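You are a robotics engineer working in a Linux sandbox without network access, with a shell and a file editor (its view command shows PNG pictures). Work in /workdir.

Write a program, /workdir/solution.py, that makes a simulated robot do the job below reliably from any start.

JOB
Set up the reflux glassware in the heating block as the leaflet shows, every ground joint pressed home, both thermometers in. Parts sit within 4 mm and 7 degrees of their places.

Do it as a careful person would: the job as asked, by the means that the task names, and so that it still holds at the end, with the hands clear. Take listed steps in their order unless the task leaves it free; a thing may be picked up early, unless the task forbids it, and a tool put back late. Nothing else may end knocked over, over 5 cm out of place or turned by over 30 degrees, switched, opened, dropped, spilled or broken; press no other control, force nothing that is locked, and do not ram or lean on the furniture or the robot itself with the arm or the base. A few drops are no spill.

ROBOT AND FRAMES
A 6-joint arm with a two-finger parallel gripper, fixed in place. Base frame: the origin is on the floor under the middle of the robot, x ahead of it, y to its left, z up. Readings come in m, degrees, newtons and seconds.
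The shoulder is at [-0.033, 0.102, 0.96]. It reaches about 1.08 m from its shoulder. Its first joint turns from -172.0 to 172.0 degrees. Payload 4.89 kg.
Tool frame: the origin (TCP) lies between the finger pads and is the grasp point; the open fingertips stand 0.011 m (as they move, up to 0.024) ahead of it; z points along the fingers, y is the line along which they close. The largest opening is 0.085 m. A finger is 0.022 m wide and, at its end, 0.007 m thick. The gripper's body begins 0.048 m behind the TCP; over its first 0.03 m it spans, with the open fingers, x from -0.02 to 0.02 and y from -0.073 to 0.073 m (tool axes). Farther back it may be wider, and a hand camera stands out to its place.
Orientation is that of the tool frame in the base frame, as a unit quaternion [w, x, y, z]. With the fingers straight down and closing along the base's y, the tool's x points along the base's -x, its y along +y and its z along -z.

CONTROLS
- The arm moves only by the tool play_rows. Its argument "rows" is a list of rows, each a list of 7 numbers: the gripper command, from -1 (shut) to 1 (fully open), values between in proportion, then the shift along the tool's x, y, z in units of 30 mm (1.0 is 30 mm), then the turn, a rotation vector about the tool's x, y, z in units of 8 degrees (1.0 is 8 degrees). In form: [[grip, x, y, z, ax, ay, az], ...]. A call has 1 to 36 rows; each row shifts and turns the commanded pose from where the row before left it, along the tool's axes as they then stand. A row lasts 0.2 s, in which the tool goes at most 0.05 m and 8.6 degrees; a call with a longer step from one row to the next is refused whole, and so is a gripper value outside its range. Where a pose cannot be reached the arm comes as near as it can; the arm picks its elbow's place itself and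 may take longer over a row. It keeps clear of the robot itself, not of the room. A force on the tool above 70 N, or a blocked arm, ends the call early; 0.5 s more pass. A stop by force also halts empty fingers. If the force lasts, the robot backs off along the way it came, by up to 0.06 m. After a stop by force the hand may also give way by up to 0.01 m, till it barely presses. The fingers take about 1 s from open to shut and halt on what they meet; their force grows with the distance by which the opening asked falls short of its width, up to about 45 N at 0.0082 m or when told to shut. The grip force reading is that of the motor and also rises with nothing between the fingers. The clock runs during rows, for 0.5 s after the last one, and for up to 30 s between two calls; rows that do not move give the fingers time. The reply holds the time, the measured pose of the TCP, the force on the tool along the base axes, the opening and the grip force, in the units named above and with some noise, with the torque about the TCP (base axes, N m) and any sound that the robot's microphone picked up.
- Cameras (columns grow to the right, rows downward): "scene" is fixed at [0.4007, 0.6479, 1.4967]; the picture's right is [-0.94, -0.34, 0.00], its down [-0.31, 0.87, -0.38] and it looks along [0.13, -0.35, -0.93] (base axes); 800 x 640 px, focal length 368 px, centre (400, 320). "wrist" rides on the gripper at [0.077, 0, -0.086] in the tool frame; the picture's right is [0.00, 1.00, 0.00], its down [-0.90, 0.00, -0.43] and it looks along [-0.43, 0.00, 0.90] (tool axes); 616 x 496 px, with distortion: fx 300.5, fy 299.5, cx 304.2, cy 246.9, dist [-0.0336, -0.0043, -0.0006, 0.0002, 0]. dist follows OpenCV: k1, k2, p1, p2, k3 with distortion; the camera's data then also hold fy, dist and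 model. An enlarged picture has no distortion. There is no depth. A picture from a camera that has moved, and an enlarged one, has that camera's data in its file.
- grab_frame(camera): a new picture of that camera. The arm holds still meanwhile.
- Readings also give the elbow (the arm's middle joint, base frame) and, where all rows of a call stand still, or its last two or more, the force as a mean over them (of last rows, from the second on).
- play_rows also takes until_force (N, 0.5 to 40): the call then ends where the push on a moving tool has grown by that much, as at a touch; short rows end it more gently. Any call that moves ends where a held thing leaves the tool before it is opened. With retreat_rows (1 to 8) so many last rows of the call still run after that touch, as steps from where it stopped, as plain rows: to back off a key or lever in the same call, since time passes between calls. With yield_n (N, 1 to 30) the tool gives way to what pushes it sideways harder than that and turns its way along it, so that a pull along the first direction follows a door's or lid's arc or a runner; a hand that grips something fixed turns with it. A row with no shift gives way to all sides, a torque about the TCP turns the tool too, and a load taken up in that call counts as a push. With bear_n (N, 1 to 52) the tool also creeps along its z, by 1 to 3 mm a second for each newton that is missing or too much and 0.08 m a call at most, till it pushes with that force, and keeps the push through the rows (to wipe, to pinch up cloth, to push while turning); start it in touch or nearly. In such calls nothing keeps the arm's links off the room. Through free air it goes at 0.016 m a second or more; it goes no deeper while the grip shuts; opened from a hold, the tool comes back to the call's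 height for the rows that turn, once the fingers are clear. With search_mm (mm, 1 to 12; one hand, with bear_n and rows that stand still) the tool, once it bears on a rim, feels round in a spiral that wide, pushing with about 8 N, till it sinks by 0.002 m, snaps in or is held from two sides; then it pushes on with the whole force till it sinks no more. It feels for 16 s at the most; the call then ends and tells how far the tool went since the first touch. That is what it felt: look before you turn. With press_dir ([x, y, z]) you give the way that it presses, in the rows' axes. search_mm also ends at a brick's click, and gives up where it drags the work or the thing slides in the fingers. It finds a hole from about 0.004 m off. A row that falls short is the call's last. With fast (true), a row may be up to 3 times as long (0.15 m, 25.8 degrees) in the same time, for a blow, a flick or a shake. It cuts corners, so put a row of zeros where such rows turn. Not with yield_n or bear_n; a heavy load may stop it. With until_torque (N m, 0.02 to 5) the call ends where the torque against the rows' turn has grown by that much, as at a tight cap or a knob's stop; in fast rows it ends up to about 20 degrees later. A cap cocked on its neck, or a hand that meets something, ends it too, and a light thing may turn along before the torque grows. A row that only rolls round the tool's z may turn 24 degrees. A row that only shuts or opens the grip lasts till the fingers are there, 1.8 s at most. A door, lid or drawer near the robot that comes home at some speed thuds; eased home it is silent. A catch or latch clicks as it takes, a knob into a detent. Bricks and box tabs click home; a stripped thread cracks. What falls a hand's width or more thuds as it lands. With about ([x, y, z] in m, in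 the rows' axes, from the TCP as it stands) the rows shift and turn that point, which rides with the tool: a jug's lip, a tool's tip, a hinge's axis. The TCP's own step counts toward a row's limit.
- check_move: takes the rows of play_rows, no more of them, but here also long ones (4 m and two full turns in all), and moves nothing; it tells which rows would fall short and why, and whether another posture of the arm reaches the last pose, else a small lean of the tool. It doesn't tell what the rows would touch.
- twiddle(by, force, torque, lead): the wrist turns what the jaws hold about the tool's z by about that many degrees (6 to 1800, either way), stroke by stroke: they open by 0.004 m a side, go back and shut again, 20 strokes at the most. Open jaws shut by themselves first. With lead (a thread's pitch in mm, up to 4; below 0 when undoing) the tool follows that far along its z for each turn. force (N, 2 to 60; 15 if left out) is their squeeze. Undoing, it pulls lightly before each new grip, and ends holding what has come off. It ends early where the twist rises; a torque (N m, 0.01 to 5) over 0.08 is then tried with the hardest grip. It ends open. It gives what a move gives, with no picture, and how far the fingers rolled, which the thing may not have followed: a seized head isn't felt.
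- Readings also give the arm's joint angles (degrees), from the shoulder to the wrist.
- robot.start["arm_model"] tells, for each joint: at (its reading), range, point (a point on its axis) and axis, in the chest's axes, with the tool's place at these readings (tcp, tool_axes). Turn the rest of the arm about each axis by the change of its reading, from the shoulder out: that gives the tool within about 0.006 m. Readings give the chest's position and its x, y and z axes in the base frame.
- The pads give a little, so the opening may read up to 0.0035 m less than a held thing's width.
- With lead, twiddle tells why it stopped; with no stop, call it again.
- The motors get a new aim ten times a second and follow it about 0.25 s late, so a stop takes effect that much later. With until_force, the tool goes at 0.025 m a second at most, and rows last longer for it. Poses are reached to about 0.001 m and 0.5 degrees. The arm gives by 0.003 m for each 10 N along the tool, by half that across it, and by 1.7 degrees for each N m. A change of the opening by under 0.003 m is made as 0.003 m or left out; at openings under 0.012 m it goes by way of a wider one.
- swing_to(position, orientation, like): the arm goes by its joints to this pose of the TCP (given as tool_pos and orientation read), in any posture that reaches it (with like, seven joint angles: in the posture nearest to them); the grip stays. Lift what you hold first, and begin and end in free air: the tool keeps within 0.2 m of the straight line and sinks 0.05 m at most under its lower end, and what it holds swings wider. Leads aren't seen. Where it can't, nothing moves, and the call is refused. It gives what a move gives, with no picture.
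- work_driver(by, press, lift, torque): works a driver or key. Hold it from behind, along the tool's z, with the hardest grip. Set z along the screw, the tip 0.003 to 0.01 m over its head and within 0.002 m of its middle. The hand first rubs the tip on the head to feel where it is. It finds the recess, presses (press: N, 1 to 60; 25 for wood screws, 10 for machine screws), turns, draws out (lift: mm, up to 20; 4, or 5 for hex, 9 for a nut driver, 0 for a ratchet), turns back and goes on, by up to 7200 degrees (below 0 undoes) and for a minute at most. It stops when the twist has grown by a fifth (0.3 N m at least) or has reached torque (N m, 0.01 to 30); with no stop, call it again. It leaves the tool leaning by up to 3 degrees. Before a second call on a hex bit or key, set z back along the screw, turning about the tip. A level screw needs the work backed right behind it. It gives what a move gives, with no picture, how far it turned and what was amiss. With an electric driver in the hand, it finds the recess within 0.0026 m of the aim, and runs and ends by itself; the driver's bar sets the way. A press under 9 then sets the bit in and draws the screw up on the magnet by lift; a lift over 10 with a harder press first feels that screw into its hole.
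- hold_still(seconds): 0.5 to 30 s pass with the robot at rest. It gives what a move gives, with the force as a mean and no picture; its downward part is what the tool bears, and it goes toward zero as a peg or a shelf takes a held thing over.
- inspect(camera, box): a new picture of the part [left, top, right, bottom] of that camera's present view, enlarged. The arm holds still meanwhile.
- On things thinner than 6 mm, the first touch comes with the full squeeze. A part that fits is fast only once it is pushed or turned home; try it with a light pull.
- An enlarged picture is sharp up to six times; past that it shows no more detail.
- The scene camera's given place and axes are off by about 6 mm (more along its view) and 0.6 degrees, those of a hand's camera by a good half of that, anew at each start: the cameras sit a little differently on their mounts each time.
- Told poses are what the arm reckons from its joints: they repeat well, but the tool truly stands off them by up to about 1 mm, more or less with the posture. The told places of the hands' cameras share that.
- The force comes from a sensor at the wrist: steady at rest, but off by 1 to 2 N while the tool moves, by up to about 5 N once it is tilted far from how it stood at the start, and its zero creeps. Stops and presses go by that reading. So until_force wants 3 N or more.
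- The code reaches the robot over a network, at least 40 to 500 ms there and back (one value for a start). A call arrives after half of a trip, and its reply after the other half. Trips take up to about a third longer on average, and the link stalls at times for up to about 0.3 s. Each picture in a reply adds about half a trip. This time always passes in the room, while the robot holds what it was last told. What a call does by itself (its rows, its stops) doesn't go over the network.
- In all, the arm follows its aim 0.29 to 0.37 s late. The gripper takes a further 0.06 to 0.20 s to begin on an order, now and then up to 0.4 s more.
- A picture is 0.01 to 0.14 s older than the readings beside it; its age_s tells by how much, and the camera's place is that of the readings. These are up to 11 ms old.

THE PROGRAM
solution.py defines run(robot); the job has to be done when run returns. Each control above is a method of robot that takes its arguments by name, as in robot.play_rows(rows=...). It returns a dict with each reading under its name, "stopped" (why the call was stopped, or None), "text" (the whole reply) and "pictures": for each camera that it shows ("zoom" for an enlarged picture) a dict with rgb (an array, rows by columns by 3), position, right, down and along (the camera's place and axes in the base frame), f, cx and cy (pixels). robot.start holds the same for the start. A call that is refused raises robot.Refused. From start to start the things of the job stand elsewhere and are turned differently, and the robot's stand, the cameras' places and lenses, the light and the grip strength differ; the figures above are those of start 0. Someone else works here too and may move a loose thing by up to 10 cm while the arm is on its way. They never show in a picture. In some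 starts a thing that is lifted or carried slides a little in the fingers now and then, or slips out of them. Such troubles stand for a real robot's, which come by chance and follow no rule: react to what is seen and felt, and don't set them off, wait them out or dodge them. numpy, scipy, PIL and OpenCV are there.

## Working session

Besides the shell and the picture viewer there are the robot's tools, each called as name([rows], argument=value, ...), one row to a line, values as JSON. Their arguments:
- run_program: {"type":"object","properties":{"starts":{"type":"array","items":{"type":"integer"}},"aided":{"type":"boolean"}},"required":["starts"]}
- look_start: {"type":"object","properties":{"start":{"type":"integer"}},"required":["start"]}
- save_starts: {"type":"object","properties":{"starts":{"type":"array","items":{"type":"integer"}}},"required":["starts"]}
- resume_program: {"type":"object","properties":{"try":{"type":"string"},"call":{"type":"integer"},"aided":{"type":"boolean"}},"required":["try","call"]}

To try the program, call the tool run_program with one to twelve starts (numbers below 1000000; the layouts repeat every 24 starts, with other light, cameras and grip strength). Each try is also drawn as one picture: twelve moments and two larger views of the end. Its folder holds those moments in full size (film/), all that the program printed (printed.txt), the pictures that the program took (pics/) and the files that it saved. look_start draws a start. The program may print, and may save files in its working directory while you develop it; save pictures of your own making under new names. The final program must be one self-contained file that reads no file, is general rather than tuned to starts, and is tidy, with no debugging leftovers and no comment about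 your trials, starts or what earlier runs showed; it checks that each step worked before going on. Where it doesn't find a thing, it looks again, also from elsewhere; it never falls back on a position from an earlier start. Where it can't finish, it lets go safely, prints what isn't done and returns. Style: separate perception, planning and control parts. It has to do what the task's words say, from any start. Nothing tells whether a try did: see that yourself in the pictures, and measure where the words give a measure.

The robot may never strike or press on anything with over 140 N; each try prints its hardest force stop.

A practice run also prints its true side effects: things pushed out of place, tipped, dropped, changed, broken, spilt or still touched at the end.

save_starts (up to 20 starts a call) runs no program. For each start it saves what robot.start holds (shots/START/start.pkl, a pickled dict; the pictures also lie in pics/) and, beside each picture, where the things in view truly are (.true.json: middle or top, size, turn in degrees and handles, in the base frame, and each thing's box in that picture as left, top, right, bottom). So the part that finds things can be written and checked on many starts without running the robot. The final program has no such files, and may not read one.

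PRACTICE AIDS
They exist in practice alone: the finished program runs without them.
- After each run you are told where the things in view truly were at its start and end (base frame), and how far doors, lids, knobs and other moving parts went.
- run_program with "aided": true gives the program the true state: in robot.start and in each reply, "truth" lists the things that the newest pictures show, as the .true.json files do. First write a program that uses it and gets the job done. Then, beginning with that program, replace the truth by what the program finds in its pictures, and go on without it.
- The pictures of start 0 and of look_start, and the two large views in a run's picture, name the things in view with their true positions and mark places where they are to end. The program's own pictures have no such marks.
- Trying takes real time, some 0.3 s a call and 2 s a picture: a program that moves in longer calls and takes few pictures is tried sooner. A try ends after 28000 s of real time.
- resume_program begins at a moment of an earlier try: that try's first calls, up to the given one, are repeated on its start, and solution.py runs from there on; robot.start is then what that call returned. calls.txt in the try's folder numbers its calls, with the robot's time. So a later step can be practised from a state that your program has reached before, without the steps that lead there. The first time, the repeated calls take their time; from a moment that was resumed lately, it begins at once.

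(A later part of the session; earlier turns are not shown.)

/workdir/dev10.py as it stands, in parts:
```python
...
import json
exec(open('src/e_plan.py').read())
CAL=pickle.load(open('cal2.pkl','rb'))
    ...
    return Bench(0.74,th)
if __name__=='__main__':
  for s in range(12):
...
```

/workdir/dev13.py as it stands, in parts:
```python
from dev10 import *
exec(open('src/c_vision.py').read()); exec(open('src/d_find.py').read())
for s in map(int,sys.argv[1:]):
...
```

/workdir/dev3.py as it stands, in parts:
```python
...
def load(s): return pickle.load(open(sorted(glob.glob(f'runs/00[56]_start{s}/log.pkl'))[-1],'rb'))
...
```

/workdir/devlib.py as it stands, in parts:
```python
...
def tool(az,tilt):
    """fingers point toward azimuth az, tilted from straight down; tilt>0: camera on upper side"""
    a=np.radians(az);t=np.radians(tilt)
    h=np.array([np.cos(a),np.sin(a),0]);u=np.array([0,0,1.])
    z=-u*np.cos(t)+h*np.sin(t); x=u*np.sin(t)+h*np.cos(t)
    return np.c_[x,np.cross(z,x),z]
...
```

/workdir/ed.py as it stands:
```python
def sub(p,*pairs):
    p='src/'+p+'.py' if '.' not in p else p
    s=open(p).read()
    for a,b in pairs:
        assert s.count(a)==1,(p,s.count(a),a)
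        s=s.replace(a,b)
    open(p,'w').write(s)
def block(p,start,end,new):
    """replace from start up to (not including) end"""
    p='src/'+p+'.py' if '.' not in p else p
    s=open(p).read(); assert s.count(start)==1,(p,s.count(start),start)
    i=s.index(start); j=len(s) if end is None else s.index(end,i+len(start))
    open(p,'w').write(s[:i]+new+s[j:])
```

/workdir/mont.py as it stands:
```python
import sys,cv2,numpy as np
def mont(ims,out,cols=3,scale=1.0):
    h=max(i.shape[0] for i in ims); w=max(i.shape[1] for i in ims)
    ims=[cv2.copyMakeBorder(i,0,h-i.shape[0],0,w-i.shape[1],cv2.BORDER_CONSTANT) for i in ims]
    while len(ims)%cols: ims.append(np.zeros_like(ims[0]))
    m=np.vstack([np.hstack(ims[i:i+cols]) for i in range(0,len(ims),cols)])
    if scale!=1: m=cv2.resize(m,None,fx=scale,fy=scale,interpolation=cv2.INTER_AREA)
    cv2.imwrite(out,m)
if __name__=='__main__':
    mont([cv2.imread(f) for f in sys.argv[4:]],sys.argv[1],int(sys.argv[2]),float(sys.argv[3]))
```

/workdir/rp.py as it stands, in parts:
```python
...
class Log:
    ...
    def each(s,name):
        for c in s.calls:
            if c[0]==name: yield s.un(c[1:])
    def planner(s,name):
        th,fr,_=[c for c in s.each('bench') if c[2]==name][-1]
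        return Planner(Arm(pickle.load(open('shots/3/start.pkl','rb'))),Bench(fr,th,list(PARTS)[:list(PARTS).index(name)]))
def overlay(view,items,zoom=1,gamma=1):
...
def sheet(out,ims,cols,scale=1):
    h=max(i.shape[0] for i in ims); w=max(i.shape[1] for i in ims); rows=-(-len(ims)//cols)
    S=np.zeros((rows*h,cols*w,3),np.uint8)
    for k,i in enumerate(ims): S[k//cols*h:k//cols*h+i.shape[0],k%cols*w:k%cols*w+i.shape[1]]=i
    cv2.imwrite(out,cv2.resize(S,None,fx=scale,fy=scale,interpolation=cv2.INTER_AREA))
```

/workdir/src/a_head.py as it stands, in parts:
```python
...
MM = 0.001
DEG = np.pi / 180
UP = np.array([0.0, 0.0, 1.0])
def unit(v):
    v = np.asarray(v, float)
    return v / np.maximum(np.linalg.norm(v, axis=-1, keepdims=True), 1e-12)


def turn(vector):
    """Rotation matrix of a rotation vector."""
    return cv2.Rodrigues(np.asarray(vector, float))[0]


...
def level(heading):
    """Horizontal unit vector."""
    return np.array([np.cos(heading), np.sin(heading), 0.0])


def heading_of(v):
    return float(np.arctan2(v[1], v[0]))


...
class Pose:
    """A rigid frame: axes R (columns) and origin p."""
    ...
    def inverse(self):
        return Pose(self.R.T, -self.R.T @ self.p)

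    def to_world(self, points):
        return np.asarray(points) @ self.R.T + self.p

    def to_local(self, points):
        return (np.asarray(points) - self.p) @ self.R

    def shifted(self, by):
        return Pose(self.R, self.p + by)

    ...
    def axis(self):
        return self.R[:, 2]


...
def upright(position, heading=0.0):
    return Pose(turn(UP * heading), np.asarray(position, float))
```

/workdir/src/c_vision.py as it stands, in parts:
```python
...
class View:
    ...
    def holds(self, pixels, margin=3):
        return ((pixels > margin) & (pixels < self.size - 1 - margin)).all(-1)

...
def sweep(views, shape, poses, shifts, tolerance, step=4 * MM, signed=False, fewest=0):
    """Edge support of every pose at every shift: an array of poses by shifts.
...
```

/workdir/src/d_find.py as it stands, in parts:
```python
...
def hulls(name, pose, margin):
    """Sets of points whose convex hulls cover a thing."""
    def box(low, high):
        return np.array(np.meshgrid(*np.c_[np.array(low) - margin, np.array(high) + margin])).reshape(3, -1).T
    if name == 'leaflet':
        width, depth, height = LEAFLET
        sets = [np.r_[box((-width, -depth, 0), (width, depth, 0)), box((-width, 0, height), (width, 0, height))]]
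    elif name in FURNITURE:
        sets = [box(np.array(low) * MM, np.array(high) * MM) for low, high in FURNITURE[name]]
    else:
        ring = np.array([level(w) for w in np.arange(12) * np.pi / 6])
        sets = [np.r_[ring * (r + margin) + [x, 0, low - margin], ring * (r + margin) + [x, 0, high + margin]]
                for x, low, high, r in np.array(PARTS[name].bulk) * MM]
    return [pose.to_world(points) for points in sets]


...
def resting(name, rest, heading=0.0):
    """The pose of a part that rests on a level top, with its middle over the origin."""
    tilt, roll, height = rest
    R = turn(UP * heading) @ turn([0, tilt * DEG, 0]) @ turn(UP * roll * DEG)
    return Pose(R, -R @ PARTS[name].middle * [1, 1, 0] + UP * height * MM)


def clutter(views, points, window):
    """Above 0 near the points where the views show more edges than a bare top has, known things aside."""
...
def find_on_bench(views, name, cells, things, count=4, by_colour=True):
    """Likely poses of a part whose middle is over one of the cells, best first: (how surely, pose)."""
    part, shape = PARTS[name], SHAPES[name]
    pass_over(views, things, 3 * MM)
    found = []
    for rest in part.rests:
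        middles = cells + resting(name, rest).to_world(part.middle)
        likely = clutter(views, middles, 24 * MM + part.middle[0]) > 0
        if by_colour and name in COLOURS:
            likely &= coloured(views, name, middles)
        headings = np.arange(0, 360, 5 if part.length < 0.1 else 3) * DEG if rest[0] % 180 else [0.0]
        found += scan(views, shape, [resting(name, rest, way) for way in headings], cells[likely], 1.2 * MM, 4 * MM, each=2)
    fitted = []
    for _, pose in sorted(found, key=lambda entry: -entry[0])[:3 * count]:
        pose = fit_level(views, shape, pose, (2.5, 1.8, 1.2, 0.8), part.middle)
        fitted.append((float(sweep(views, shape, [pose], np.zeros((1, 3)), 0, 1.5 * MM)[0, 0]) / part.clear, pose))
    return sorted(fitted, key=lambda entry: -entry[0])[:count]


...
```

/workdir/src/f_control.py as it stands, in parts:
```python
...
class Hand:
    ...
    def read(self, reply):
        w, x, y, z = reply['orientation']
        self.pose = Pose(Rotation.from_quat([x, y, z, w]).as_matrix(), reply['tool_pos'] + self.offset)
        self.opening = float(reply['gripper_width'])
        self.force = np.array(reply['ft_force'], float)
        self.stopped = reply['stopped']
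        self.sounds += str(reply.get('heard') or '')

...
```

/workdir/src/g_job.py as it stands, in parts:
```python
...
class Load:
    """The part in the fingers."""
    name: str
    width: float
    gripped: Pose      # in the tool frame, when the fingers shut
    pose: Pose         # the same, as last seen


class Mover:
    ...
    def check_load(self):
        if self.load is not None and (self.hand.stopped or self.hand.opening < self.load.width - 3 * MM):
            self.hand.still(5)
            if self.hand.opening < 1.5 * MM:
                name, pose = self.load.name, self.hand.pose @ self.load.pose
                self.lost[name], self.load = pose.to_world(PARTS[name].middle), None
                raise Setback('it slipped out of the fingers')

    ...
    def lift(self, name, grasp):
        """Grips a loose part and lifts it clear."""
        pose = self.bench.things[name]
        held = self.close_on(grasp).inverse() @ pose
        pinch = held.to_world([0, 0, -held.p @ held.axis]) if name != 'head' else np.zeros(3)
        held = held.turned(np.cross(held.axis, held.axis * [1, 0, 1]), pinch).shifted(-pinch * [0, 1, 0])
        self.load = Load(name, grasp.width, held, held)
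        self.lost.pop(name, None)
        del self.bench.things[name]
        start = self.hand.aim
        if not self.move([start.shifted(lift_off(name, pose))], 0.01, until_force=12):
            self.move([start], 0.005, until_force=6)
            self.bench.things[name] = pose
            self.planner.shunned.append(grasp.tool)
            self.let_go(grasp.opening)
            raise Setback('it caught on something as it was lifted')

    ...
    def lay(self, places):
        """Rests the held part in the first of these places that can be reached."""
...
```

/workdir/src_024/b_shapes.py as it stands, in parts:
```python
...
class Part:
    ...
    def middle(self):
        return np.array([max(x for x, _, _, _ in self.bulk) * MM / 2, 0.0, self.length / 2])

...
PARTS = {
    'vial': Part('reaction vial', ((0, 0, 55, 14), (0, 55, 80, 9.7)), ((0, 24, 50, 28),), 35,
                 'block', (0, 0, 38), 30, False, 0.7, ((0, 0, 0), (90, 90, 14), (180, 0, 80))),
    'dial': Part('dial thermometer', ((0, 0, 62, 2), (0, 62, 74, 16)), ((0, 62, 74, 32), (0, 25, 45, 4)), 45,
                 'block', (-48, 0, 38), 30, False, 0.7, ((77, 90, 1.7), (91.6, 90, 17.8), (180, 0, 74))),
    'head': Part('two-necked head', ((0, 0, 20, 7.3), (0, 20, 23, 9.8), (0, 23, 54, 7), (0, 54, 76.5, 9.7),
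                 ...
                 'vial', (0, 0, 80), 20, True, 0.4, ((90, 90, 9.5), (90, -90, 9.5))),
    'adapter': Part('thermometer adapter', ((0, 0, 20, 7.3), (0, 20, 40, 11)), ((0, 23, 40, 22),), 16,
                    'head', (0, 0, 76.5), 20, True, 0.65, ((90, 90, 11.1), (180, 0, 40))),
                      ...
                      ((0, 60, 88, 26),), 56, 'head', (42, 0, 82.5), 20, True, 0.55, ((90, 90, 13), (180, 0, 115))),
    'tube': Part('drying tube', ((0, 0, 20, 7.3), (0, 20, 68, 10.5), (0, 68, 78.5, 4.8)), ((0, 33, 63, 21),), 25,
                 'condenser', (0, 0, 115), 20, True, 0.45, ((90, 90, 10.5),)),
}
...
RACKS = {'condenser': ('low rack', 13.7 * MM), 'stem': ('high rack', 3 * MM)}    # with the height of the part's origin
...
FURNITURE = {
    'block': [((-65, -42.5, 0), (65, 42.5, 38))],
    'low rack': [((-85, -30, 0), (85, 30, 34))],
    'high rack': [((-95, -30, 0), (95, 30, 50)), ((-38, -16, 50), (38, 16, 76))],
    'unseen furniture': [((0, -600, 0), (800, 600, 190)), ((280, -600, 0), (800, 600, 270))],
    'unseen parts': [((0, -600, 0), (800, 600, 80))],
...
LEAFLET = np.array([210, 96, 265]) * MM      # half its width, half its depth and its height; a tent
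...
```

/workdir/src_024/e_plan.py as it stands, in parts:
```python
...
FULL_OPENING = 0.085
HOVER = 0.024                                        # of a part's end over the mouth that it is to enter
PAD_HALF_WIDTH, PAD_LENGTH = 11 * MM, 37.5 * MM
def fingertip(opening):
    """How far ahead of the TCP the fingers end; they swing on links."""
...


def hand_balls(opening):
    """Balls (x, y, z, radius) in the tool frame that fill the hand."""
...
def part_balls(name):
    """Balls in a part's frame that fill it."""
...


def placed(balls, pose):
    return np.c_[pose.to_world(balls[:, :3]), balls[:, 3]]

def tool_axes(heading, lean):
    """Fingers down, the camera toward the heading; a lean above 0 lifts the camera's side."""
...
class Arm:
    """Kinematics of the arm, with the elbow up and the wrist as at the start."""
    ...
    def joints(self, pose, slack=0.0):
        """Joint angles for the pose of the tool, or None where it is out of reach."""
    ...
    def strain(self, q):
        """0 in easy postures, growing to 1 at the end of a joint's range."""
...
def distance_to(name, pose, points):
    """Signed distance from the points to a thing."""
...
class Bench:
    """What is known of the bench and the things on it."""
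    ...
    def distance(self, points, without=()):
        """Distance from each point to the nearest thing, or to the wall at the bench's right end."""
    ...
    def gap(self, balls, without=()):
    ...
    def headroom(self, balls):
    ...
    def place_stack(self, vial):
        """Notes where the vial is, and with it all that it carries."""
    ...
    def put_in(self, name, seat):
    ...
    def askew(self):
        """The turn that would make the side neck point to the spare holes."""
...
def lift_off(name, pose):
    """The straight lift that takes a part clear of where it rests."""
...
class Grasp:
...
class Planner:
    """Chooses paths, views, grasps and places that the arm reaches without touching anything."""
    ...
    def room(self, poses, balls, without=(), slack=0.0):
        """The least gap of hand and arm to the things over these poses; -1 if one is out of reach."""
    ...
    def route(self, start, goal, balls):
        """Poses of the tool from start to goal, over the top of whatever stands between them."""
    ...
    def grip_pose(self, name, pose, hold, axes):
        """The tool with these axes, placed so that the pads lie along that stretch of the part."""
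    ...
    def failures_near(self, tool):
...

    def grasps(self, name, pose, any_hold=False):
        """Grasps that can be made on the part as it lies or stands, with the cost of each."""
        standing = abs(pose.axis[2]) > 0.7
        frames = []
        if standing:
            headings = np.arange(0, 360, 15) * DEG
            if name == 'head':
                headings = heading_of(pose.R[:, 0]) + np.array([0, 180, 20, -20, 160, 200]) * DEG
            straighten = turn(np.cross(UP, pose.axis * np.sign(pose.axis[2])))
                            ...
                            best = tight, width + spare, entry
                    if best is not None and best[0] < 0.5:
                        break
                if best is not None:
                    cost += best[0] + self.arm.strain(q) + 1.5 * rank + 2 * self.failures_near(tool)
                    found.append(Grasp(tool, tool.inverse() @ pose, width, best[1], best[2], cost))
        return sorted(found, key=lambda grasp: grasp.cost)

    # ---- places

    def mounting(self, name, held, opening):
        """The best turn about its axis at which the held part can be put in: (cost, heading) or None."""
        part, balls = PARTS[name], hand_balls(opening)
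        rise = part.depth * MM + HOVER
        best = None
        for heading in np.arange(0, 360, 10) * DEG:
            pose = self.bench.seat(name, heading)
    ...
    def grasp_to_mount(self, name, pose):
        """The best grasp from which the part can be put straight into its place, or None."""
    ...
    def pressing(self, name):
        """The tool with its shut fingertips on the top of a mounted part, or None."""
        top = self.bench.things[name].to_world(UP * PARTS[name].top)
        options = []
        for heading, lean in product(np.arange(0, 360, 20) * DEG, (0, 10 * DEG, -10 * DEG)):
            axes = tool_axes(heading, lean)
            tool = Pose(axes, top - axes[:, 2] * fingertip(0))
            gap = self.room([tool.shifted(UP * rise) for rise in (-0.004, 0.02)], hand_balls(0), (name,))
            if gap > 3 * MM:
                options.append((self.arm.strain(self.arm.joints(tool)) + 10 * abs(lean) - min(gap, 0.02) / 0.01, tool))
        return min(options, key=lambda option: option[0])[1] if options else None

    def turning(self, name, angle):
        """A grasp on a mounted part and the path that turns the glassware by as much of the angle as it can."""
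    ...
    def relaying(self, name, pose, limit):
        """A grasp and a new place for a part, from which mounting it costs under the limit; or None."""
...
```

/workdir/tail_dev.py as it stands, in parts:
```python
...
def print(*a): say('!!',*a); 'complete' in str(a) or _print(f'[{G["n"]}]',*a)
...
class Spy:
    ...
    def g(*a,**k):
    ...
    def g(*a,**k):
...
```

View /workdir/v/p49.png

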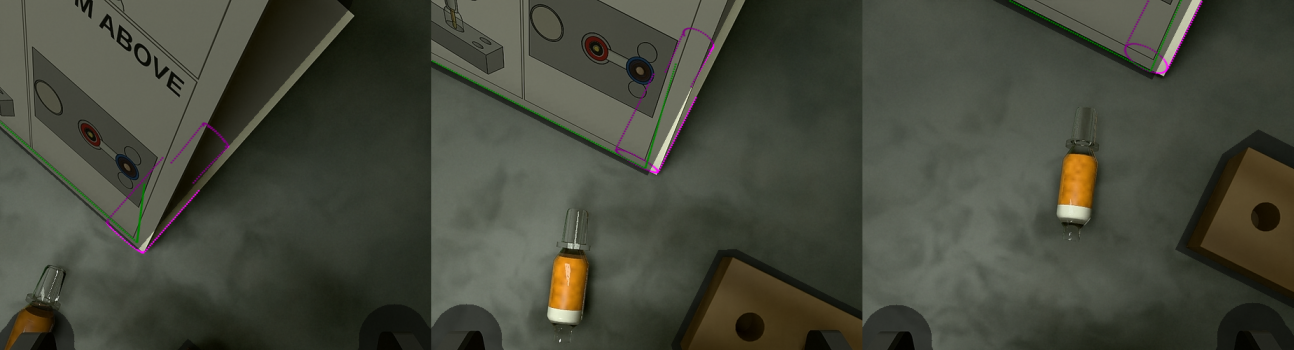

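```bash
cd /workdir && cat > e7.py <<'E'
from ed import *
sub('src/d_find.py',
 ("        width, depth, height = LEAFLET\n        sets","        width, depth, height = LEAFLET + 12 * MM\n        sets"),
 ("""        fitted.append((float(sweep(views, shape, [pose], np.zeros((1, 3)), 0, 1.5 * MM)[0, 0]) / part.clear, pose))
""","""        joint, *single = [float(sweep(some, shape, [pose], np.zeros((1, 3)), 0, 1.5 * MM)[0, 0])
                          for some in [views] + [[view] for view in views]]
        fitted.append((min(joint, max(single)) / part.clear, pose))
"""),
 ("""        likely = clutter(views, middles, 24 * MM + part.middle[0]) > 0
""","""        likely = clutter(views, middles, 24 * MM + part.middle[0]) > 0
"""))
sub('src/g_job.py',
 ("""    width: float
    gripped""","""    width: float
    source: Pose       # where it was taken from
    gripped"""),
 ("Load(name, grasp.width, held, held)","Load(name, grasp.width, pose, held, held)"),
 ("""                name, pose = self.load.name, self.hand.pose @ self.load.pose
                self.lost[name], self.load = pose.to_world(PARTS[name].middle), None
""","""                load, self.load = self.load, None
                pose = self.hand.pose @ load.pose
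                self.lost[load.name] = pose.to_world(PARTS[load.name].middle)
                if np.linalg.norm((pose.p - load.source.p)[:2]) < 0.02:
                    self.bench.things[load.name] = load.source
"""))
E
python e7.py; grep -B6 -A5 "slipped" runs/022_start10/verbose.txt | cut -c1-160;  grep -B6 -A12 -m1 "slipped" runs/029_start52/verbose.txt | cut -c1-160
```

```text
[252 p83 ]    find_stack lean [1.9 0.6] yaw 1.6 condenser err [-0.4  0.8 -0.4] tilt 2.0/2 0.8s
[252 p83 ] == tube clock 571 cpu 79
[254 p84 ]    find_on_bench tube 0.96 0.61 err [ 0.5 -0.7  0.3] tilt 90.0/90 0.1s
[256 p85 ]    refine tube 0.99 err [ 0.5 -0.6  0.3] tilt 90.0/90 0.1s
[256 p85 ]    grasp_to_mount tube cost 2.1 lean 70 open 14 0.5s
[261 p86 ]    close_on [-0.7 -0.  -0. ] w 20.9 F [-0.6  0.4  0.1] 0.0s
[263 p86 ] !! drying tube: it slipped out of the fingers
[263 p86 ] == tube clock 597 cpu 80
[266 p87 ]    unknown_spots 1 0.1s
[268 p88 ]    find_on_bench tube 0.79 0.66 0.41 0.38 err [0.7 0.3 0.3] tilt 90.0/90 0.4s
[270 p89 ]    find_on_bench tube 1.00 0.71 err [0.6 0.3 0.3] tilt 90.0/90 0.2s
[272 p90 ]    refine tube 1.02 err [0.7 0.4 0.3] tilt 90.0/90 0.1s
[101 p42 ] == head clock 256 cpu 82 rss 348
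[103 p43 ]    find_on_bench head 1.28 0.42 0.38 0.38 err [-0.9 -0.4  0. ] tilt 90.0/90 yaw 54.6/55.0 0.6s
[105 p44 ]    refine head 1.24 err [-0.9 -0.4  0.1] tilt 90.0/90 yaw 54.6/55.0 0.2s
[105 p44 ]    grasp_to_mount head cost 2.4 lean 60 open 14 1.1s
[108 p45 ]    still_there head True 1.52 0.1s
[110 p45 ]    close_on [ 0.6 -0.4  0.2] w 19.1 F [-0.9  0.5 -2.2] 0.0s
[112 p45 ] !! Setback with the two-necked head: it slipped out of the fingers.
[117 p47 ]    place_block err [-0.3 -0.8 -0.4] tilt 0.0/0 yaw 14.6/15.0 0.0s
[117 p47 ]    find_stack lean [-0.1 -0.3] yaw 0.0 vial err [-0.8 -0.1 -0.1] tilt 0.3/0 0.1s
[117 p47 ] == head clock 296 cpu 88 rss 348
[119 p48 ]    unknown_spots 1 0.1s
[123 p50 ]    find_on_bench head 1.30 0.66 0.55 0.48 err [-0.8 -0.4  0.1] tilt 90.0/90 yaw 63.3/63.0 3.7s
[125 p51 ]    find_on_bench head 1.20 0.45 0.37 0.35 err [-0.7 -0.6  0.1] tilt 90.0/90 yaw 62.8/63.0 0.8s
[127 p52 ]    refine head 1.34 err [-0.7 -0.7  0.1] tilt 90.0/90 yaw 63.0/63.0 0.3s
[127 p52 ]    grasp_to_mount head cost 2.4 lean 60 open 14 1.2s
[130 p53 ]    still_there head True 1.57 0.2s
[132 p53 ]    close_on [ 0.6 -0.2 -0.2] w 19.1 F [-1.3  0.1 -1.9] 0.0s
[134 p53 ] !! FAULT head hover
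[138 p53 ] !! Setback with the two-necked head: it slipped out of the fingers.
```

```bash
cd /workdir && cat > e6.py <<'E'
exec(open('rp.py').read())
import os
out={}
for d in sorted(glob.glob('runs/02[1-9]*')):
    n=int(d.split('start')[1])%24
    if not os.path.exists(d+'/log.pkl'): continue
    L=Log(d)
    try: th,fr,_=next(L.each('bench'))
    except StopIteration: continue
    if len(th)==11 and d>'runs/023' or n not in out: out[n]=(th,fr)
pickle.dump({n:({k:(p.R,p.p) for k,p in th.items()},(fr.R,fr.p)) for n,(th,fr) in out.items()},open('layouts.pkl','wb'))
for n,(th,fr) in sorted(out.items()):
    s=f'{n:2d} fr {fr.p[:2]} '
    for k in ('block','low rack','high rack'): s+=f'{k[0]}{fr.to_local(th[k].p)[:2]}{(heading_of(th[k].R[:,0])/DEG+45+90)%180-90:4.0f} '
    print(s)
    s='     '
    for k in ('vial','dial','head','adapter','tube'):
        if k not in th: continue
        b=placed(part_balls(k),th[k]); B=Bench(fr,th)
        s+=f'{k[0]}{fr.to_local(th[k].to_world(PARTS[k].middle))[:2]} g{B.gap(b,(k,))/MM:3.0f} '
    print(s)
E
python e6.py
```

```text
 0 fr [0.45 0.33] b[0.12 0.04] -27 l[0.31 0.24]  34 h[ 0.31 -0.15]  -5 
     v[0.18 0.23] g 41 d[ 0.08 -0.14] g 32 h[ 0.02 -0.12] g 34 a[0.13 0.17] g 42 t[0.33 0.04] g 56 
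 1 fr [0.49 0.37] b[ 0.15 -0.02]  88 l[0.28 0.27]   7 h[ 0.28 -0.21]  -2 
     v[0.18 0.42] g 80 d[ 0.12 -0.29] g 99 h[ 0.25 -0.09] g  4 a[0.18 0.18] g 64 t[0.1  0.07] g 33 
 2 fr [0.52 0.26] b[ 0.11 -0.22] -35 l[0.33 0.3 ] -17 h[ 0.25 -0.13]  14 
     v[0.22 0.08] g 40 d[ 0.28 -0.3 ] g 50 h[0.14 0.14] g 42 a[0.05 0.17] g 59 t[0.18 0.36] g 87 
 3 fr [0.49 0.3 ] b[0.13 0.16]  57 l[0.3  0.32] -13 h[ 0.33 -0.18] -11 
     v[ 0.46 -0.04] g-23 d[ 0.17 -0.32] g 62 h[ 0.1 -0.2] g 64 a[0.12 0.05] g 46 t[ 0.34 -0.01] g 38 
 4 fr [0.45 0.34] b[0.31 0.08]  60 l[0.33 0.28] -10 h[ 0.13 -0.16] -27 
     v[0.2  0.26] g 85 d[ 0.35 -0.02] g  1 h[0.07 0.01] g 54 a[0.31 0.43] g 37 t[0.18 0.1 ] g 28 
 5 fr [0.52 0.2 ] b[0.24 0.09]  83 l[0.31 0.26] -22 h[ 0.27 -0.23]   6 
     v[0.11 0.03] g 54 d[ 0.25 -0.06] g 20 h[ 0.15 -0.08] g 24 a[0.12 0.17] g 52 t[ 0.29 -0.01] g 19 
 6 fr [0.59 0.26] b[0.13 0.06]  38 l[0.22 0.29]  10 h[ 0.13 -0.16]  -2 
     v[0.14 0.3 ] g 36 d[ 0.29 -0.24] g 62 h[0.31 0.17] g 38 a[0.33 0.29] g 63 t[0.05 0.25] g 76 
 7 fr [0.56 0.3 ] b[0.28 0.04] -37 l[0.25 0.32]   4 h[ 0.24 -0.19] -21 
     v[0.28 0.19] g 39 d[ 0.1  -0.07] g 31 h[ 0.14 -0.  ] g 28 a[0.21 0.23] g  2 t[0.15 0.24] g 32 
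 8 fr [0.49 0.3 ] b[0.12 0.1 ]  34 l[0.33 0.23] -16 h[ 0.2  -0.23]  15 
     v[0.09 0.24] g 59 d[ 0.34 -0.08] g 58 h[ 0.06 -0.09] g 24 a[0.23 0.12] g 41 t[ 0.11 -0.01] g 10 
 9 fr [0.45 0.41] b[0.21 0.06]  28 l[0.18 0.25]   6 h[ 0.17 -0.15]  39 
     v[0.32 0.14] g 78 d[ 0.26 -0.22] g 10 h[0.37 0.  ] g-17 a[0.34 0.02] g-17 t[0.16 0.4 ] g 37 
10 fr [0.49 0.37] b[ 0.09 -0.  ]  90 l[0.2  0.18]  11 h[ 0.25 -0.2 ]  -3 
     v[0.31 0.06] g 39 d[ 0.23 -0.01] g 49 h[ 0.15 -0.25] g 24 a[ 0.33 -0.01] g 39 t[0.08 0.14] g 57 
11 fr [0.57 0.23] b[0.14 0.16] -20 l[0.23 0.35] -16 h[ 0.31 -0.2 ]   3 
     v[0.38 0.34] g 99 d[ 0.2  -0.03] g 65 h[0.08 0.05] g  7 a[ 0.3  -0.05] g 45 t[0.26 0.1 ] g 51 
```

```bash
cd /workdir && cat > mc.py <<'E'
import os; os.environ['OMP_NUM_THREADS']='1'; os.environ['OPENBLAS_NUM_THREADS']='1'
exec(open('rp.py').read())
LAY=pickle.load(open('layouts.pkl','rb'))
arm=Arm(pickle.load(open('shots/3/start.pkl','rb')))
def layout(seed):
    r=np.random.default_rng(seed); U=r.uniform
    th0,fr=LAY[int(r.integers(12))]; th0={k:Pose(*v) for k,v in th0.items()}
    fr=Pose(*fr).shifted([U(-.02,.02),U(-.02,.02),0]); B=Bench(fr)
    def box(name):
        (l,h)=FURNITURE[name][0]; return np.array([(x,y,15,2) for x in np.linspace(l[0],h[0],12) for y in np.linspace(l[1],h[1],6)])*MM
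    B.things['leaflet']=fr@upright([U(.48,.55),U(-.06,.17),0],(-90+U(-19,14))*DEG)
    for name,xs,ys,yaw in (('low rack',(.18,.33),(.18,.35),(55,125)),('high rack',(.13,.33),(-.23,-.13),(50,130)),('block',(.09,.31),(-.22,.17),(0,360))):
        for _ in range(500):
            p=fr@upright([U(*xs),U(*ys),0],(U(*yaw)+180*r.integers(2)*0)*DEG)
            if B.gap(placed(box(name),p))>0.008: break
        B.things[name]=p
    for name,(rack,h) in RACKS.items():
        v=th0[rack].to_local(th0[name].p); v[0]*=r.choice([-1,1])
        B.things[name]=upright(B.things[rack].to_world([v[0],v[1],h]))
    for name in ('vial','dial','head','adapter','tube'):
        rests=[x for x in PARTS[name].rests if x[0]<180][:1 if name=='vial' else 2]
        while True:
            p=resting(name,rests[r.integers(len(rests))],U(0,6.28)).shifted(fr.to_world([U(.05,.38),U(-.33,.43),0]))
            if B.gap(placed(part_balls(name),p))>0.003: break
        B.things[name]=p
    return B
def trial(seed):
    B=layout(seed); P=Planner(arm,B); notes=[]
    for name in PARTS:
        pose=B.things[name]
        cost,grasp=P.grasp_to_mount(name,pose) or (np.inf,None)
        det=P.relaying(name,pose,min(cost-2,6)) if cost>4.5 else None
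        if det:
            B.things[name]=det[1]; cost,grasp=P.grasp_to_mount(name,det[1]); notes.append(f'relay {name}')
        if grasp is None: notes.append(f'FAIL {name} grasps {len(P.grasps(name,pose,True))} gap {B.gap(placed(part_balls(name),pose),(name,))/MM:.0f}')
        elif cost>6: notes.append(f'dear {name} {cost:.1f}')
        del B.things[name]
        h=P.mounting(name,grasp.part,grasp.width+10*MM)[1] if grasp else 0.0
        if grasp:
            seat=B.seat(name,h); balls=np.vstack([hand_balls(grasp.width+2*MM),placed(part_balls(name),grasp.part)])
            if P.route(grasp.tool.shifted(lift_off(name,pose)),seat.shifted(UP*(PARTS[name].depth*MM+HOVER))@grasp.part.inverse(),balls) is None: notes.append(f'NOROUTE {name}')
        B.put_in(name,B.seat(name,h))
        if PARTS[name].ground and P.pressing(name) is None: notes.append(f'NOPRESS {name}')
        if name=='head':
            if abs(B.askew())>2.5*DEG and P.turning('head',B.askew()) is None: notes.append('NOTURN')
            B.place_stack(Pose(B.things['block'].R,B.things['vial'].p))
    return notes
if __name__=='__main__':
    for seed in range(int(sys.argv[1]),int(sys.argv[2])): print(seed,trial(seed),flush=True)
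E
nohup python mc.py 0 60 > mc0.txt 2>&1 &
cd /workdir && nohup python mc.py 60 120 > mc1.txt 2>&1 &
sleep 500; cat /workdir/mc0.txt /workdir/mc1.txt | grep -v "\[\]"; cat /workdir/mc?.txt | wc -l
```

```text
3 ['relay head']
4 ['relay tube']
5 ['relay dial']
6 ['relay head', 'relay tube']
7 ['FAIL dial grasps 0 gap 7', 'relay adapter']
8 ['relay tube']
10 ['relay head', 'relay tube']
12 ['relay dial', 'relay head']
13 ['FAIL dial grasps 0 gap 12']
14 ['relay adapter']
16 ['relay head']
17 ['relay adapter', 'FAIL tube grasps 0 gap 10']
19 ['relay dial', 'relay adapter']
20 ['relay head']
22 ['FAIL adapter grasps 0 gap 6']
25 ['relay dial', 'relay head']
26 ['relay head']
27 ['relay dial']
28 ['relay head', 'FAIL tube grasps 0 gap 7']
29 ['relay dial']
30 ['relay dial', 'FAIL adapter grasps 0 gap 11', 'relay tube']
33 ['relay adapter']
36 ['relay tube']
38 ['relay dial']
61 ['relay dial', 'relay head']
62 ['relay head']
64 ['FAIL dial grasps 0 gap 110', 'relay adapter']
65 ['relay dial', 'relay tube']
67 ['relay adapter']
68 ['relay head', 'relay tube']
70 ['relay dial', 'relay adapter']
71 ['relay head']
72 ['relay head', 'relay adapter', 'FAIL tube grasps 0 gap 8']
76 ['relay dial', 'FAIL tube grasps 0 gap 10']
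78 ['relay dial']
79 ['relay dial', 'relay head', 'relay adapter']
80 ['relay head', 'relay adapter']
81 ['relay adapter']
82 ['relay dial']
83 ['relay adapter']
85 ['relay head']
86 ['relay dial', 'relay tube']
87 ['relay adapter']
88 ['relay dial', 'FAIL adapter grasps 0 gap 5', 'NOPRESS condenser', 'NOPRESS tube']
89 ['relay head']
90 ['relay dial', 'relay head', 'FAIL tube grasps 0 gap 3']
92 ['FAIL adapter grasps 0 gap 11']
94 ['relay dial', 'relay adapter', 'relay tube']
95 ['relay head']
97 ['relay dial']
98 ['relay head', 'relay adapter', 'FAIL tube grasps 0 gap 18']
80
```

```bash
cd /workdir && cat > e6.py <<'E'
exec(open('rp.py').read())
import os
out={}
for d in sorted(glob.glob('runs/02[1-9]*')):
    n=int(d.split('start')[1])%24
    if not os.path.exists(d+'/log.pkl'): continue
    L=Log(d)
    try: th,fr,_=next(L.each('bench'))
    except StopIteration: continue
    seen=set()
    for c in L.calls:
        if c[0]=='refine' and c[3][0]>0.8 and c[1][1] not in seen: seen.add(c[1][1]); th[c[1][1]]=Pose(*c[3][1][1:])
    if len(seen)==7 and n not in out: out[n]=(th,fr)
pickle.dump({n:({k:(p.R,p.p) for k,p in th.items()},(fr.R,fr.p)) for n,(th,fr) in out.items()},open('layouts2.pkl','wb'))
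ims=[]
def draw(B,title):
    im=np.full((300,520,3),255,np.uint8)
    for k,p in B.things.items():
        for pts in hulls(k,p,0):
            v=B.frame.to_local(pts); px=np.c_[260-v[:,1]*520,290-v[:,0]*520].astype(np.int32)
            cv2.fillConvexPoly(im,cv2.convexHull(px),{'vial':(200,200,0),'dial':(0,0,0),'head':(0,160,0),'adapter':(0,0,255),'tube':(0,140,255),'stem':(0,200,200),'condenser':(255,0,0),'block':(150,150,150)}.get(k,(170,200,220)))
    cv2.putText(im,title,(5,20),0,0.6,(0,0,0)); cv2.rectangle(im,(0,0),(519,290),(0,0,0)); return im
for n,(th,fr) in sorted(out.items()):
    B=Bench(fr,th); s=f'{n:2d} '
    for k in ('vial','dial','head','adapter','tube'):
        b=placed(part_balls(k),th[k]); g=th[k].to_world(PARTS[k].grip); w=PARTS[k].holds[0][3]*MM/2+0.008
        side=unit(np.cross(UP,th[k].axis)) if k!='vial' else level(0)
        s+=f'{k[0]} g{B.gap(b,(k,))/MM:3.0f} f{B.distance(np.array([g+side*w,g-side*w]),(k,)).min()/MM:3.0f} r{np.linalg.norm(g[:2]):.2f}| '
    print(s); ims.append(draw(B,str(n)))
sheet('v/lay.png',ims,3,0.9)
E
python e6.py
```

```text
 0 v g 41 f 60 r0.75| d g 60 f 75 r0.68| h g 88 f118 r0.83| a g 43 f 48 r0.70| t g 58 f 84 r0.88| 
 1 v g 80 f 73 r0.86| d g 98 f132 r0.79| h g  3 f  0 r0.91| a g 63 f 62 r0.80| t g 33 f 29 r0.71| 
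 2 v g 41 f 44 r0.78| d g 42 f 34 r0.98| h g 42 f 53 r0.68| a g 59 f 52 r0.60| t g 87 f134 r0.75| 
 3 v g 39 f 43 r0.68| d g 62 f 59 r0.83| h g 43 f 75 r0.76| a g 46 f 63 r0.67| t g 38 f 57 r0.90| 
 4 v g 85 f 81 r0.78| d g  0 f 53 r0.93| h g 54 f 85 r0.63| a g 36 f 69 r0.94| t g 28 f 65 r0.73| 
 5 v g 54 f 53 r0.65| d g 20 f 13 r0.84| h g 23 f 19 r0.75| a g 53 f 45 r0.65| t g 19 f 15 r0.82| 
 6 v g 36 f 38 r0.74| d g 62 f 56 r1.01| h g 37 f 88 r0.93| a g 63 f 75 r0.94| t g 75 f 69 r0.66| 
 7 v g 39 f 36 r0.89| d g 30 f 29 r0.72| h g 28 f 67 r0.74| a g  2 f 26 r0.81| t g 33 f 25 r0.76| 
 8 v g 58 f 52 r0.67| d g 58 f 63 r0.95| h g 24 f 19 r0.67| a g 41 f 43 r0.80| t g 10 f 24 r0.69| 
 9 v g 78 f 86 r0.94| d g 10 f 20 r0.92| h g  6 f 40 r0.82| a g 42 f 52 r0.95| t g 37 f 51 r0.85| 
10 v g 39 f 40 r0.92| d g 48 f 47 r0.85| h g 24 f 30 r0.86| a g 39 f 72 r0.95| t g 57 f 76 r0.71| 
11 v g 99 f 98 r0.95| d g 66 f 58 r0.81| h g  7 f 37 r0.64| a g 44 f 63 r0.90| t g 51 f 84 r0.84| 
```

View /workdir/v/lay.png

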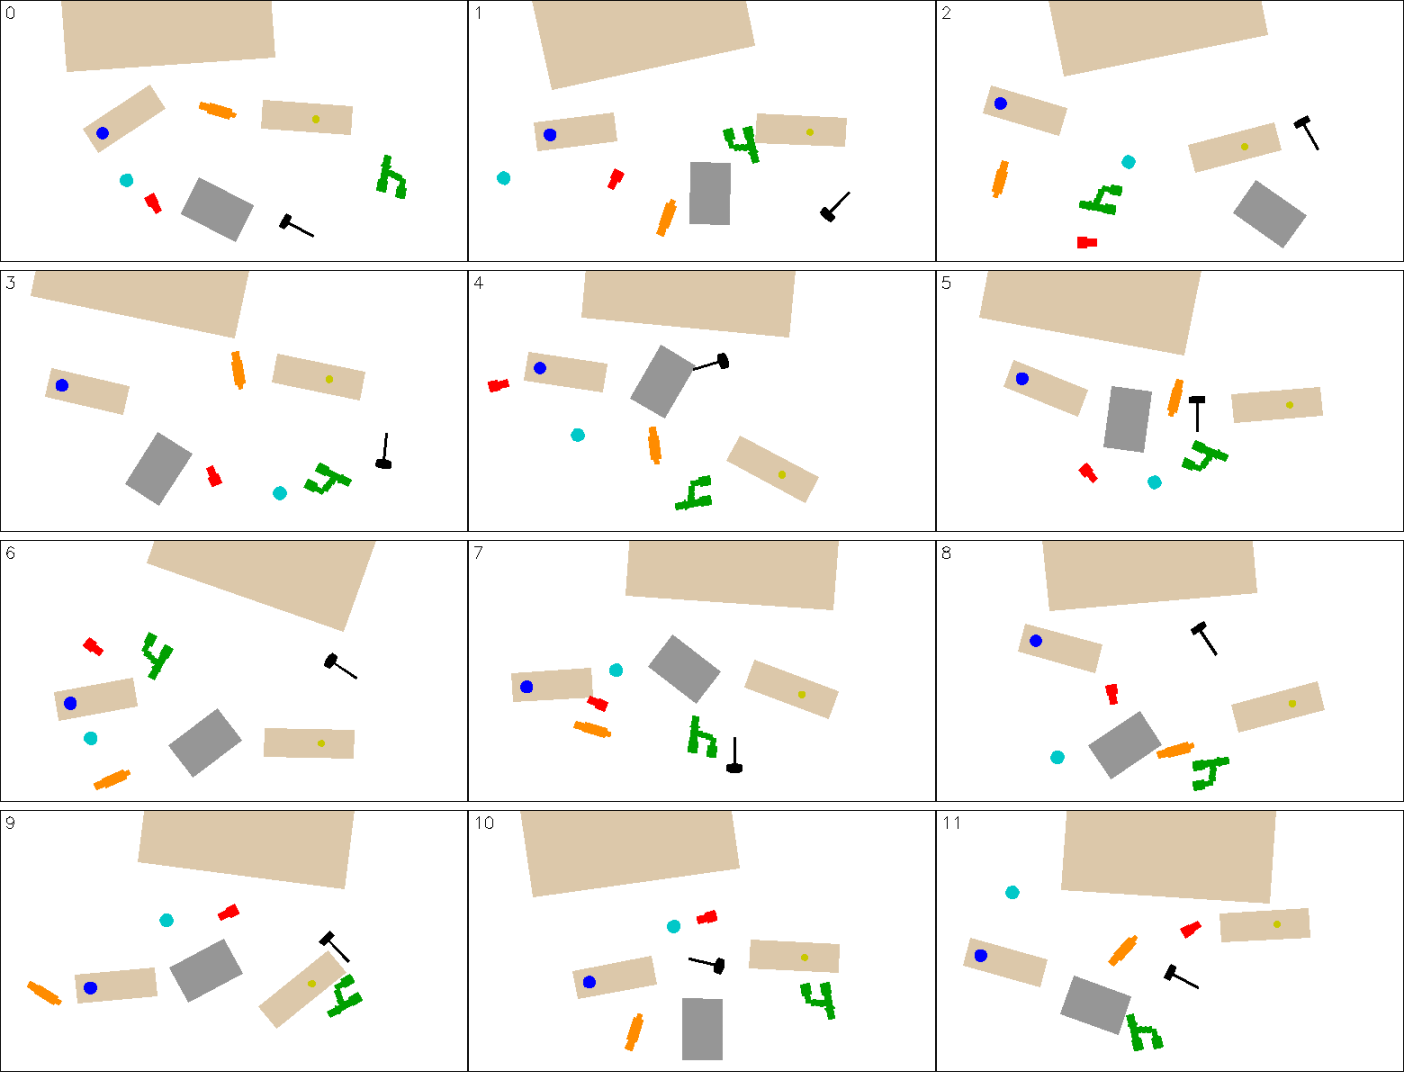

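```bash
cd /workdir && cat mc0.txt mc1.txt | wc -l; grep -h "FAIL\|NO\|dear" mc0.txt mc1.txt | cut -c1-120 | tail -22; cat > e8.py <<'E'
import sys; sys.argv=sys.argv[:1]
import re
__name__='x'
exec(open('mc.py').read())
ims=[]
for l in open('mc0.txt').readlines()+open('mc1.txt').readlines():
    for m in re.finditer(r'FAIL (\w+)',l):
        B=layout(int(l.split()[0])); name=m.group(1); c=B.frame.to_local(B.things[name].to_world(PARTS[name].middle))
        im=np.full((200,200,3),255,np.uint8)
        for k,p in B.things.items():
            if k in PARTS and list(PARTS).index(k)<list(PARTS).index(name): continue
            for pts in hulls(k,p,0):
                v=B.frame.to_local(pts)-c; px=np.c_[100-v[:,1]*800,100-v[:,0]*800].astype(np.int32)
                cv2.fillConvexPoly(im,cv2.convexHull(px),{'vial':(200,200,0),'dial':(0,0,0),'head':(0,160,0),'adapter':(0,0,255),'tube':(0,140,255),'stem':(0,200,200),'condenser':(255,0,0),'block':(150,150,150)}.get(k,(170,200,220)))
        cv2.putText(im,l.split()[0]+' r%.2f'%np.linalg.norm(B.things[name].p[:2]),(5,20),0,0.6,(0,0,0)); cv2.rectangle(im,(0,0),(199,199),(0,0,0)); ims.append(im)
sheet('v/lay.png',ims,7)
E
python e8.py
```

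```text
88
7 ['FAIL dial grasps 0 gap 7', 'relay adapter']
13 ['FAIL dial grasps 0 gap 12']
17 ['relay adapter', 'FAIL tube grasps 0 gap 10']
22 ['FAIL adapter grasps 0 gap 6']
28 ['relay head', 'FAIL tube grasps 0 gap 7']
30 ['relay dial', 'FAIL adapter grasps 0 gap 11', 'relay tube']
64 ['FAIL dial grasps 0 gap 110', 'relay adapter']
72 ['relay head', 'relay adapter', 'FAIL tube grasps 0 gap 8']
76 ['relay dial', 'FAIL tube grasps 0 gap 10']
88 ['relay dial', 'FAIL adapter grasps 0 gap 5', 'NOPRESS condenser', 'NOPRESS tube']
90 ['relay dial', 'relay head', 'FAIL tube grasps 0 gap 3']
92 ['FAIL adapter grasps 0 gap 11']
98 ['relay head', 'relay adapter', 'FAIL tube grasps 0 gap 18']
99 ['relay dial', 'relay head', 'FAIL tube grasps 0 gap 6']
102 ['FAIL adapter grasps 0 gap 4']
```

View /workdir/v/lay.png

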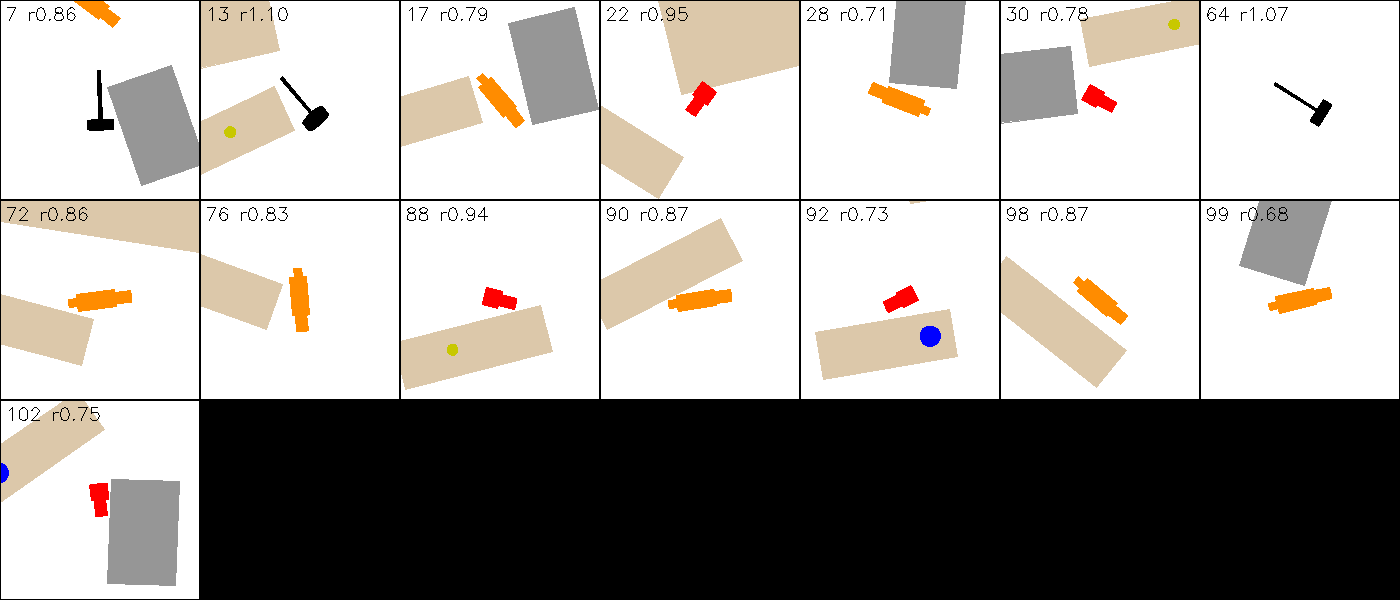

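```bash
cd /workdir && pkill -f mc.py; cp mc0.txt mcA.txt; cat mc1.txt >> mcA.txt; cat > e7.py <<'E'
from ed import *
sub('src/b_shapes.py',
 ("((0, 62, 74, 32), (0, 25, 45, 4)), 45,","\n                 ((0, 62, 74, 32), (0, 25, 45, 4), (0, 10, 30, 4)), 45,"),
 ("((0, 0, 62, 2), (0, 62, 74, 16)), \n","((0, 0, 62, 2), (0, 62, 74, 16)),\n"),
 ("((0, 23, 40, 22),), 16,","((0, 23, 40, 22), (0, -6, 16, 14)), 16,"),
 ("(0, 68, 78.5, 4.8)), ((0, 33, 63, 21),), 25,\n                 'condenser',","(0, 68, 78.5, 4.8)),\n                 ((0, 33, 63, 21), (0, -6, 16, 14)), 25, 'condenser',"))
block('src/e_plan.py',"    def grasps(self, name, pose, any_hold=False):","    # ---- places",'''    def side_grips(self, name, pose, holds):
        """Ways to close the fingers across the part's axis: (tool, width, cost)."""
        if abs(pose.axis[2]) > 0.7:
            headings = np.arange(0, 360, 15) * DEG
            if name == 'head':
                headings = heading_of(pose.R[:, 0]) + np.array([0, 180, 20, -20, 160, 200]) * DEG
            straighten = turn(np.cross(UP, pose.axis * np.sign(pose.axis[2])))
            frames = [(straighten @ tool_axes(way, lean * DEG), abs(lean) / 15)
                      for way in headings for lean in (0, -12, 12, -25, 25, 45, 60)]
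        else:
            frames = [(turn(pose.axis * roll * DEG) @ tool_axes(heading_of(pose.axis) + way, lean * DEG), abs(roll) / 7)
                      for way in (0, np.pi) for lean in (-20, -10, 0, 10, 20, 30, 37, 45, 52, 60)
                      for roll in (0, -10, 10, -20, 20)]
        return [(self.grip_pose(name, pose, hold, axes), hold[3] * MM, cost + 1.5 * rank)
                for rank, hold in enumerate(holds) for axes, cost in frames]

    def end_grips(self, name, pose):
        """Ways to take a short part that lies flat by its two ends: (tool, width, cost)."""
        length, found = PARTS[name].top, []
        if length < FULL_OPENING - 6 * MM and abs(pose.axis[2]) < 0.1:
            middle = pose.to_world(UP * length / 2)
            for way, lean in product(np.array([90, -90]) * DEG, np.array([0, -12, 12, -25, 25]) * DEG):
                axes = tool_axes(heading_of(pose.axis) + way, lean)
                beyond = (middle[2] - self.bench.height - 1.8 * MM - PAD_HALF_WIDTH * abs(np.sin(lean))) / np.cos(lean)
                found.append((Pose(axes, middle + axes[:, 2] * (beyond - fingertip(length))), length, 4 + 4 * abs(lean)))
        return found

    def way_in(self, name, pose, tool, width):
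        """The roomiest way for the open fingers to that grip: (how tight, opening, entry) or None."""
        best = None
        for opening in np.minimum(width + np.array([14, 7]) * MM, FULL_OPENING):
            balls = hand_balls(opening)
            if self.bench.headroom(placed(balls[balls[:, 3] > 10 * MM], tool)) < 8 * MM:
                continue
            for entry in (0.035 * UP, -0.04 * tool.axis):
                way = [tool.shifted(entry * t) for t in (0, 0.3, 0.6, 1)]
                gap = self.room(way, balls, (name,))
                body = np.vstack([placed(balls, step) for step in way])
                own = (distance_to(name, pose, body[:, :3]) - body[:, 3]).min()
                tight = 3 * max(0.0, 1 - gap / (12 * MM)) ** 2 + 2 * max(0.0, 1 - own / (6 * MM))
                if min(gap, own) > 1.5 * MM and (best is None or tight < best[0]):
                    best = tight, opening, entry
            if best is not None and best[0] < 0.5:
                break
        return best

    def grasps(self, name, pose, any_hold=False):
        """Grasps that can be made on the part as it lies or stands, the cheapest first."""
        holds, found = PARTS[name].holds, []
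        grips = self.side_grips(name, pose, holds if any_hold else holds[:1])
        for tool, width, cost in grips + (self.end_grips(name, pose) if any_hold else []):
            q = None if tool is None else self.arm.joints(tool)
            if q is None or self.arm.joints(tool.shifted(lift_off(name, pose))) is None:
                continue
            way = self.way_in(name, pose, tool, width)
            if way is not None:
                tight, opening, entry = way
                cost += tight + self.arm.strain(q) + 2 * self.failures_near(tool)
                found.append(Grasp(tool, tool.inverse() @ pose, width, opening, entry, cost))
        return sorted(found, key=lambda grasp: grasp.cost)

''')
sub('src/e_plan.py',("(0, 10 * DEG, -10 * DEG)):","np.array([0, 10, -10, 20, -20]) * DEG):"))
E
python e7.py; cat > e8.py <<'E'
import sys,re
k=int(sys.argv[1]); sys.argv=sys.argv[:1]
__name__='x'
exec(open('mc.py').read())
for l in [l for l in open('mcA.txt') if 'FAIL' in l][k::2]: s=int(l.split()[0]); print(s,trial(s),flush=True)
E
python e8.py 0 > o1.txt & python e8.py 1 > o2.txt; wait; cat o1.txt o2.txt
```

```text
7 ['relay dial', 'relay adapter']
17 ['relay adapter', 'FAIL tube grasps 0 gap 10']
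28 ['relay head', 'relay tube']
64 ['FAIL dial grasps 0 gap 110', 'relay adapter']
76 ['relay dial', 'relay tube']
90 ['relay dial', 'relay head', 'relay tube']
98 ['relay head', 'relay adapter', 'relay tube']
102 ['FAIL adapter grasps 0 gap 4']
13 ['FAIL dial grasps 0 gap 12']
22 ['relay adapter']
30 ['relay dial', 'relay adapter', 'relay tube']
72 ['relay head', 'relay adapter', 'relay tube']
88 ['relay dial', 'FAIL adapter grasps 0 gap 5']
92 ['relay adapter']
99 ['relay dial', 'relay head', 'relay tube']
107 ['relay dial', 'relay head', 'relay tube']
```

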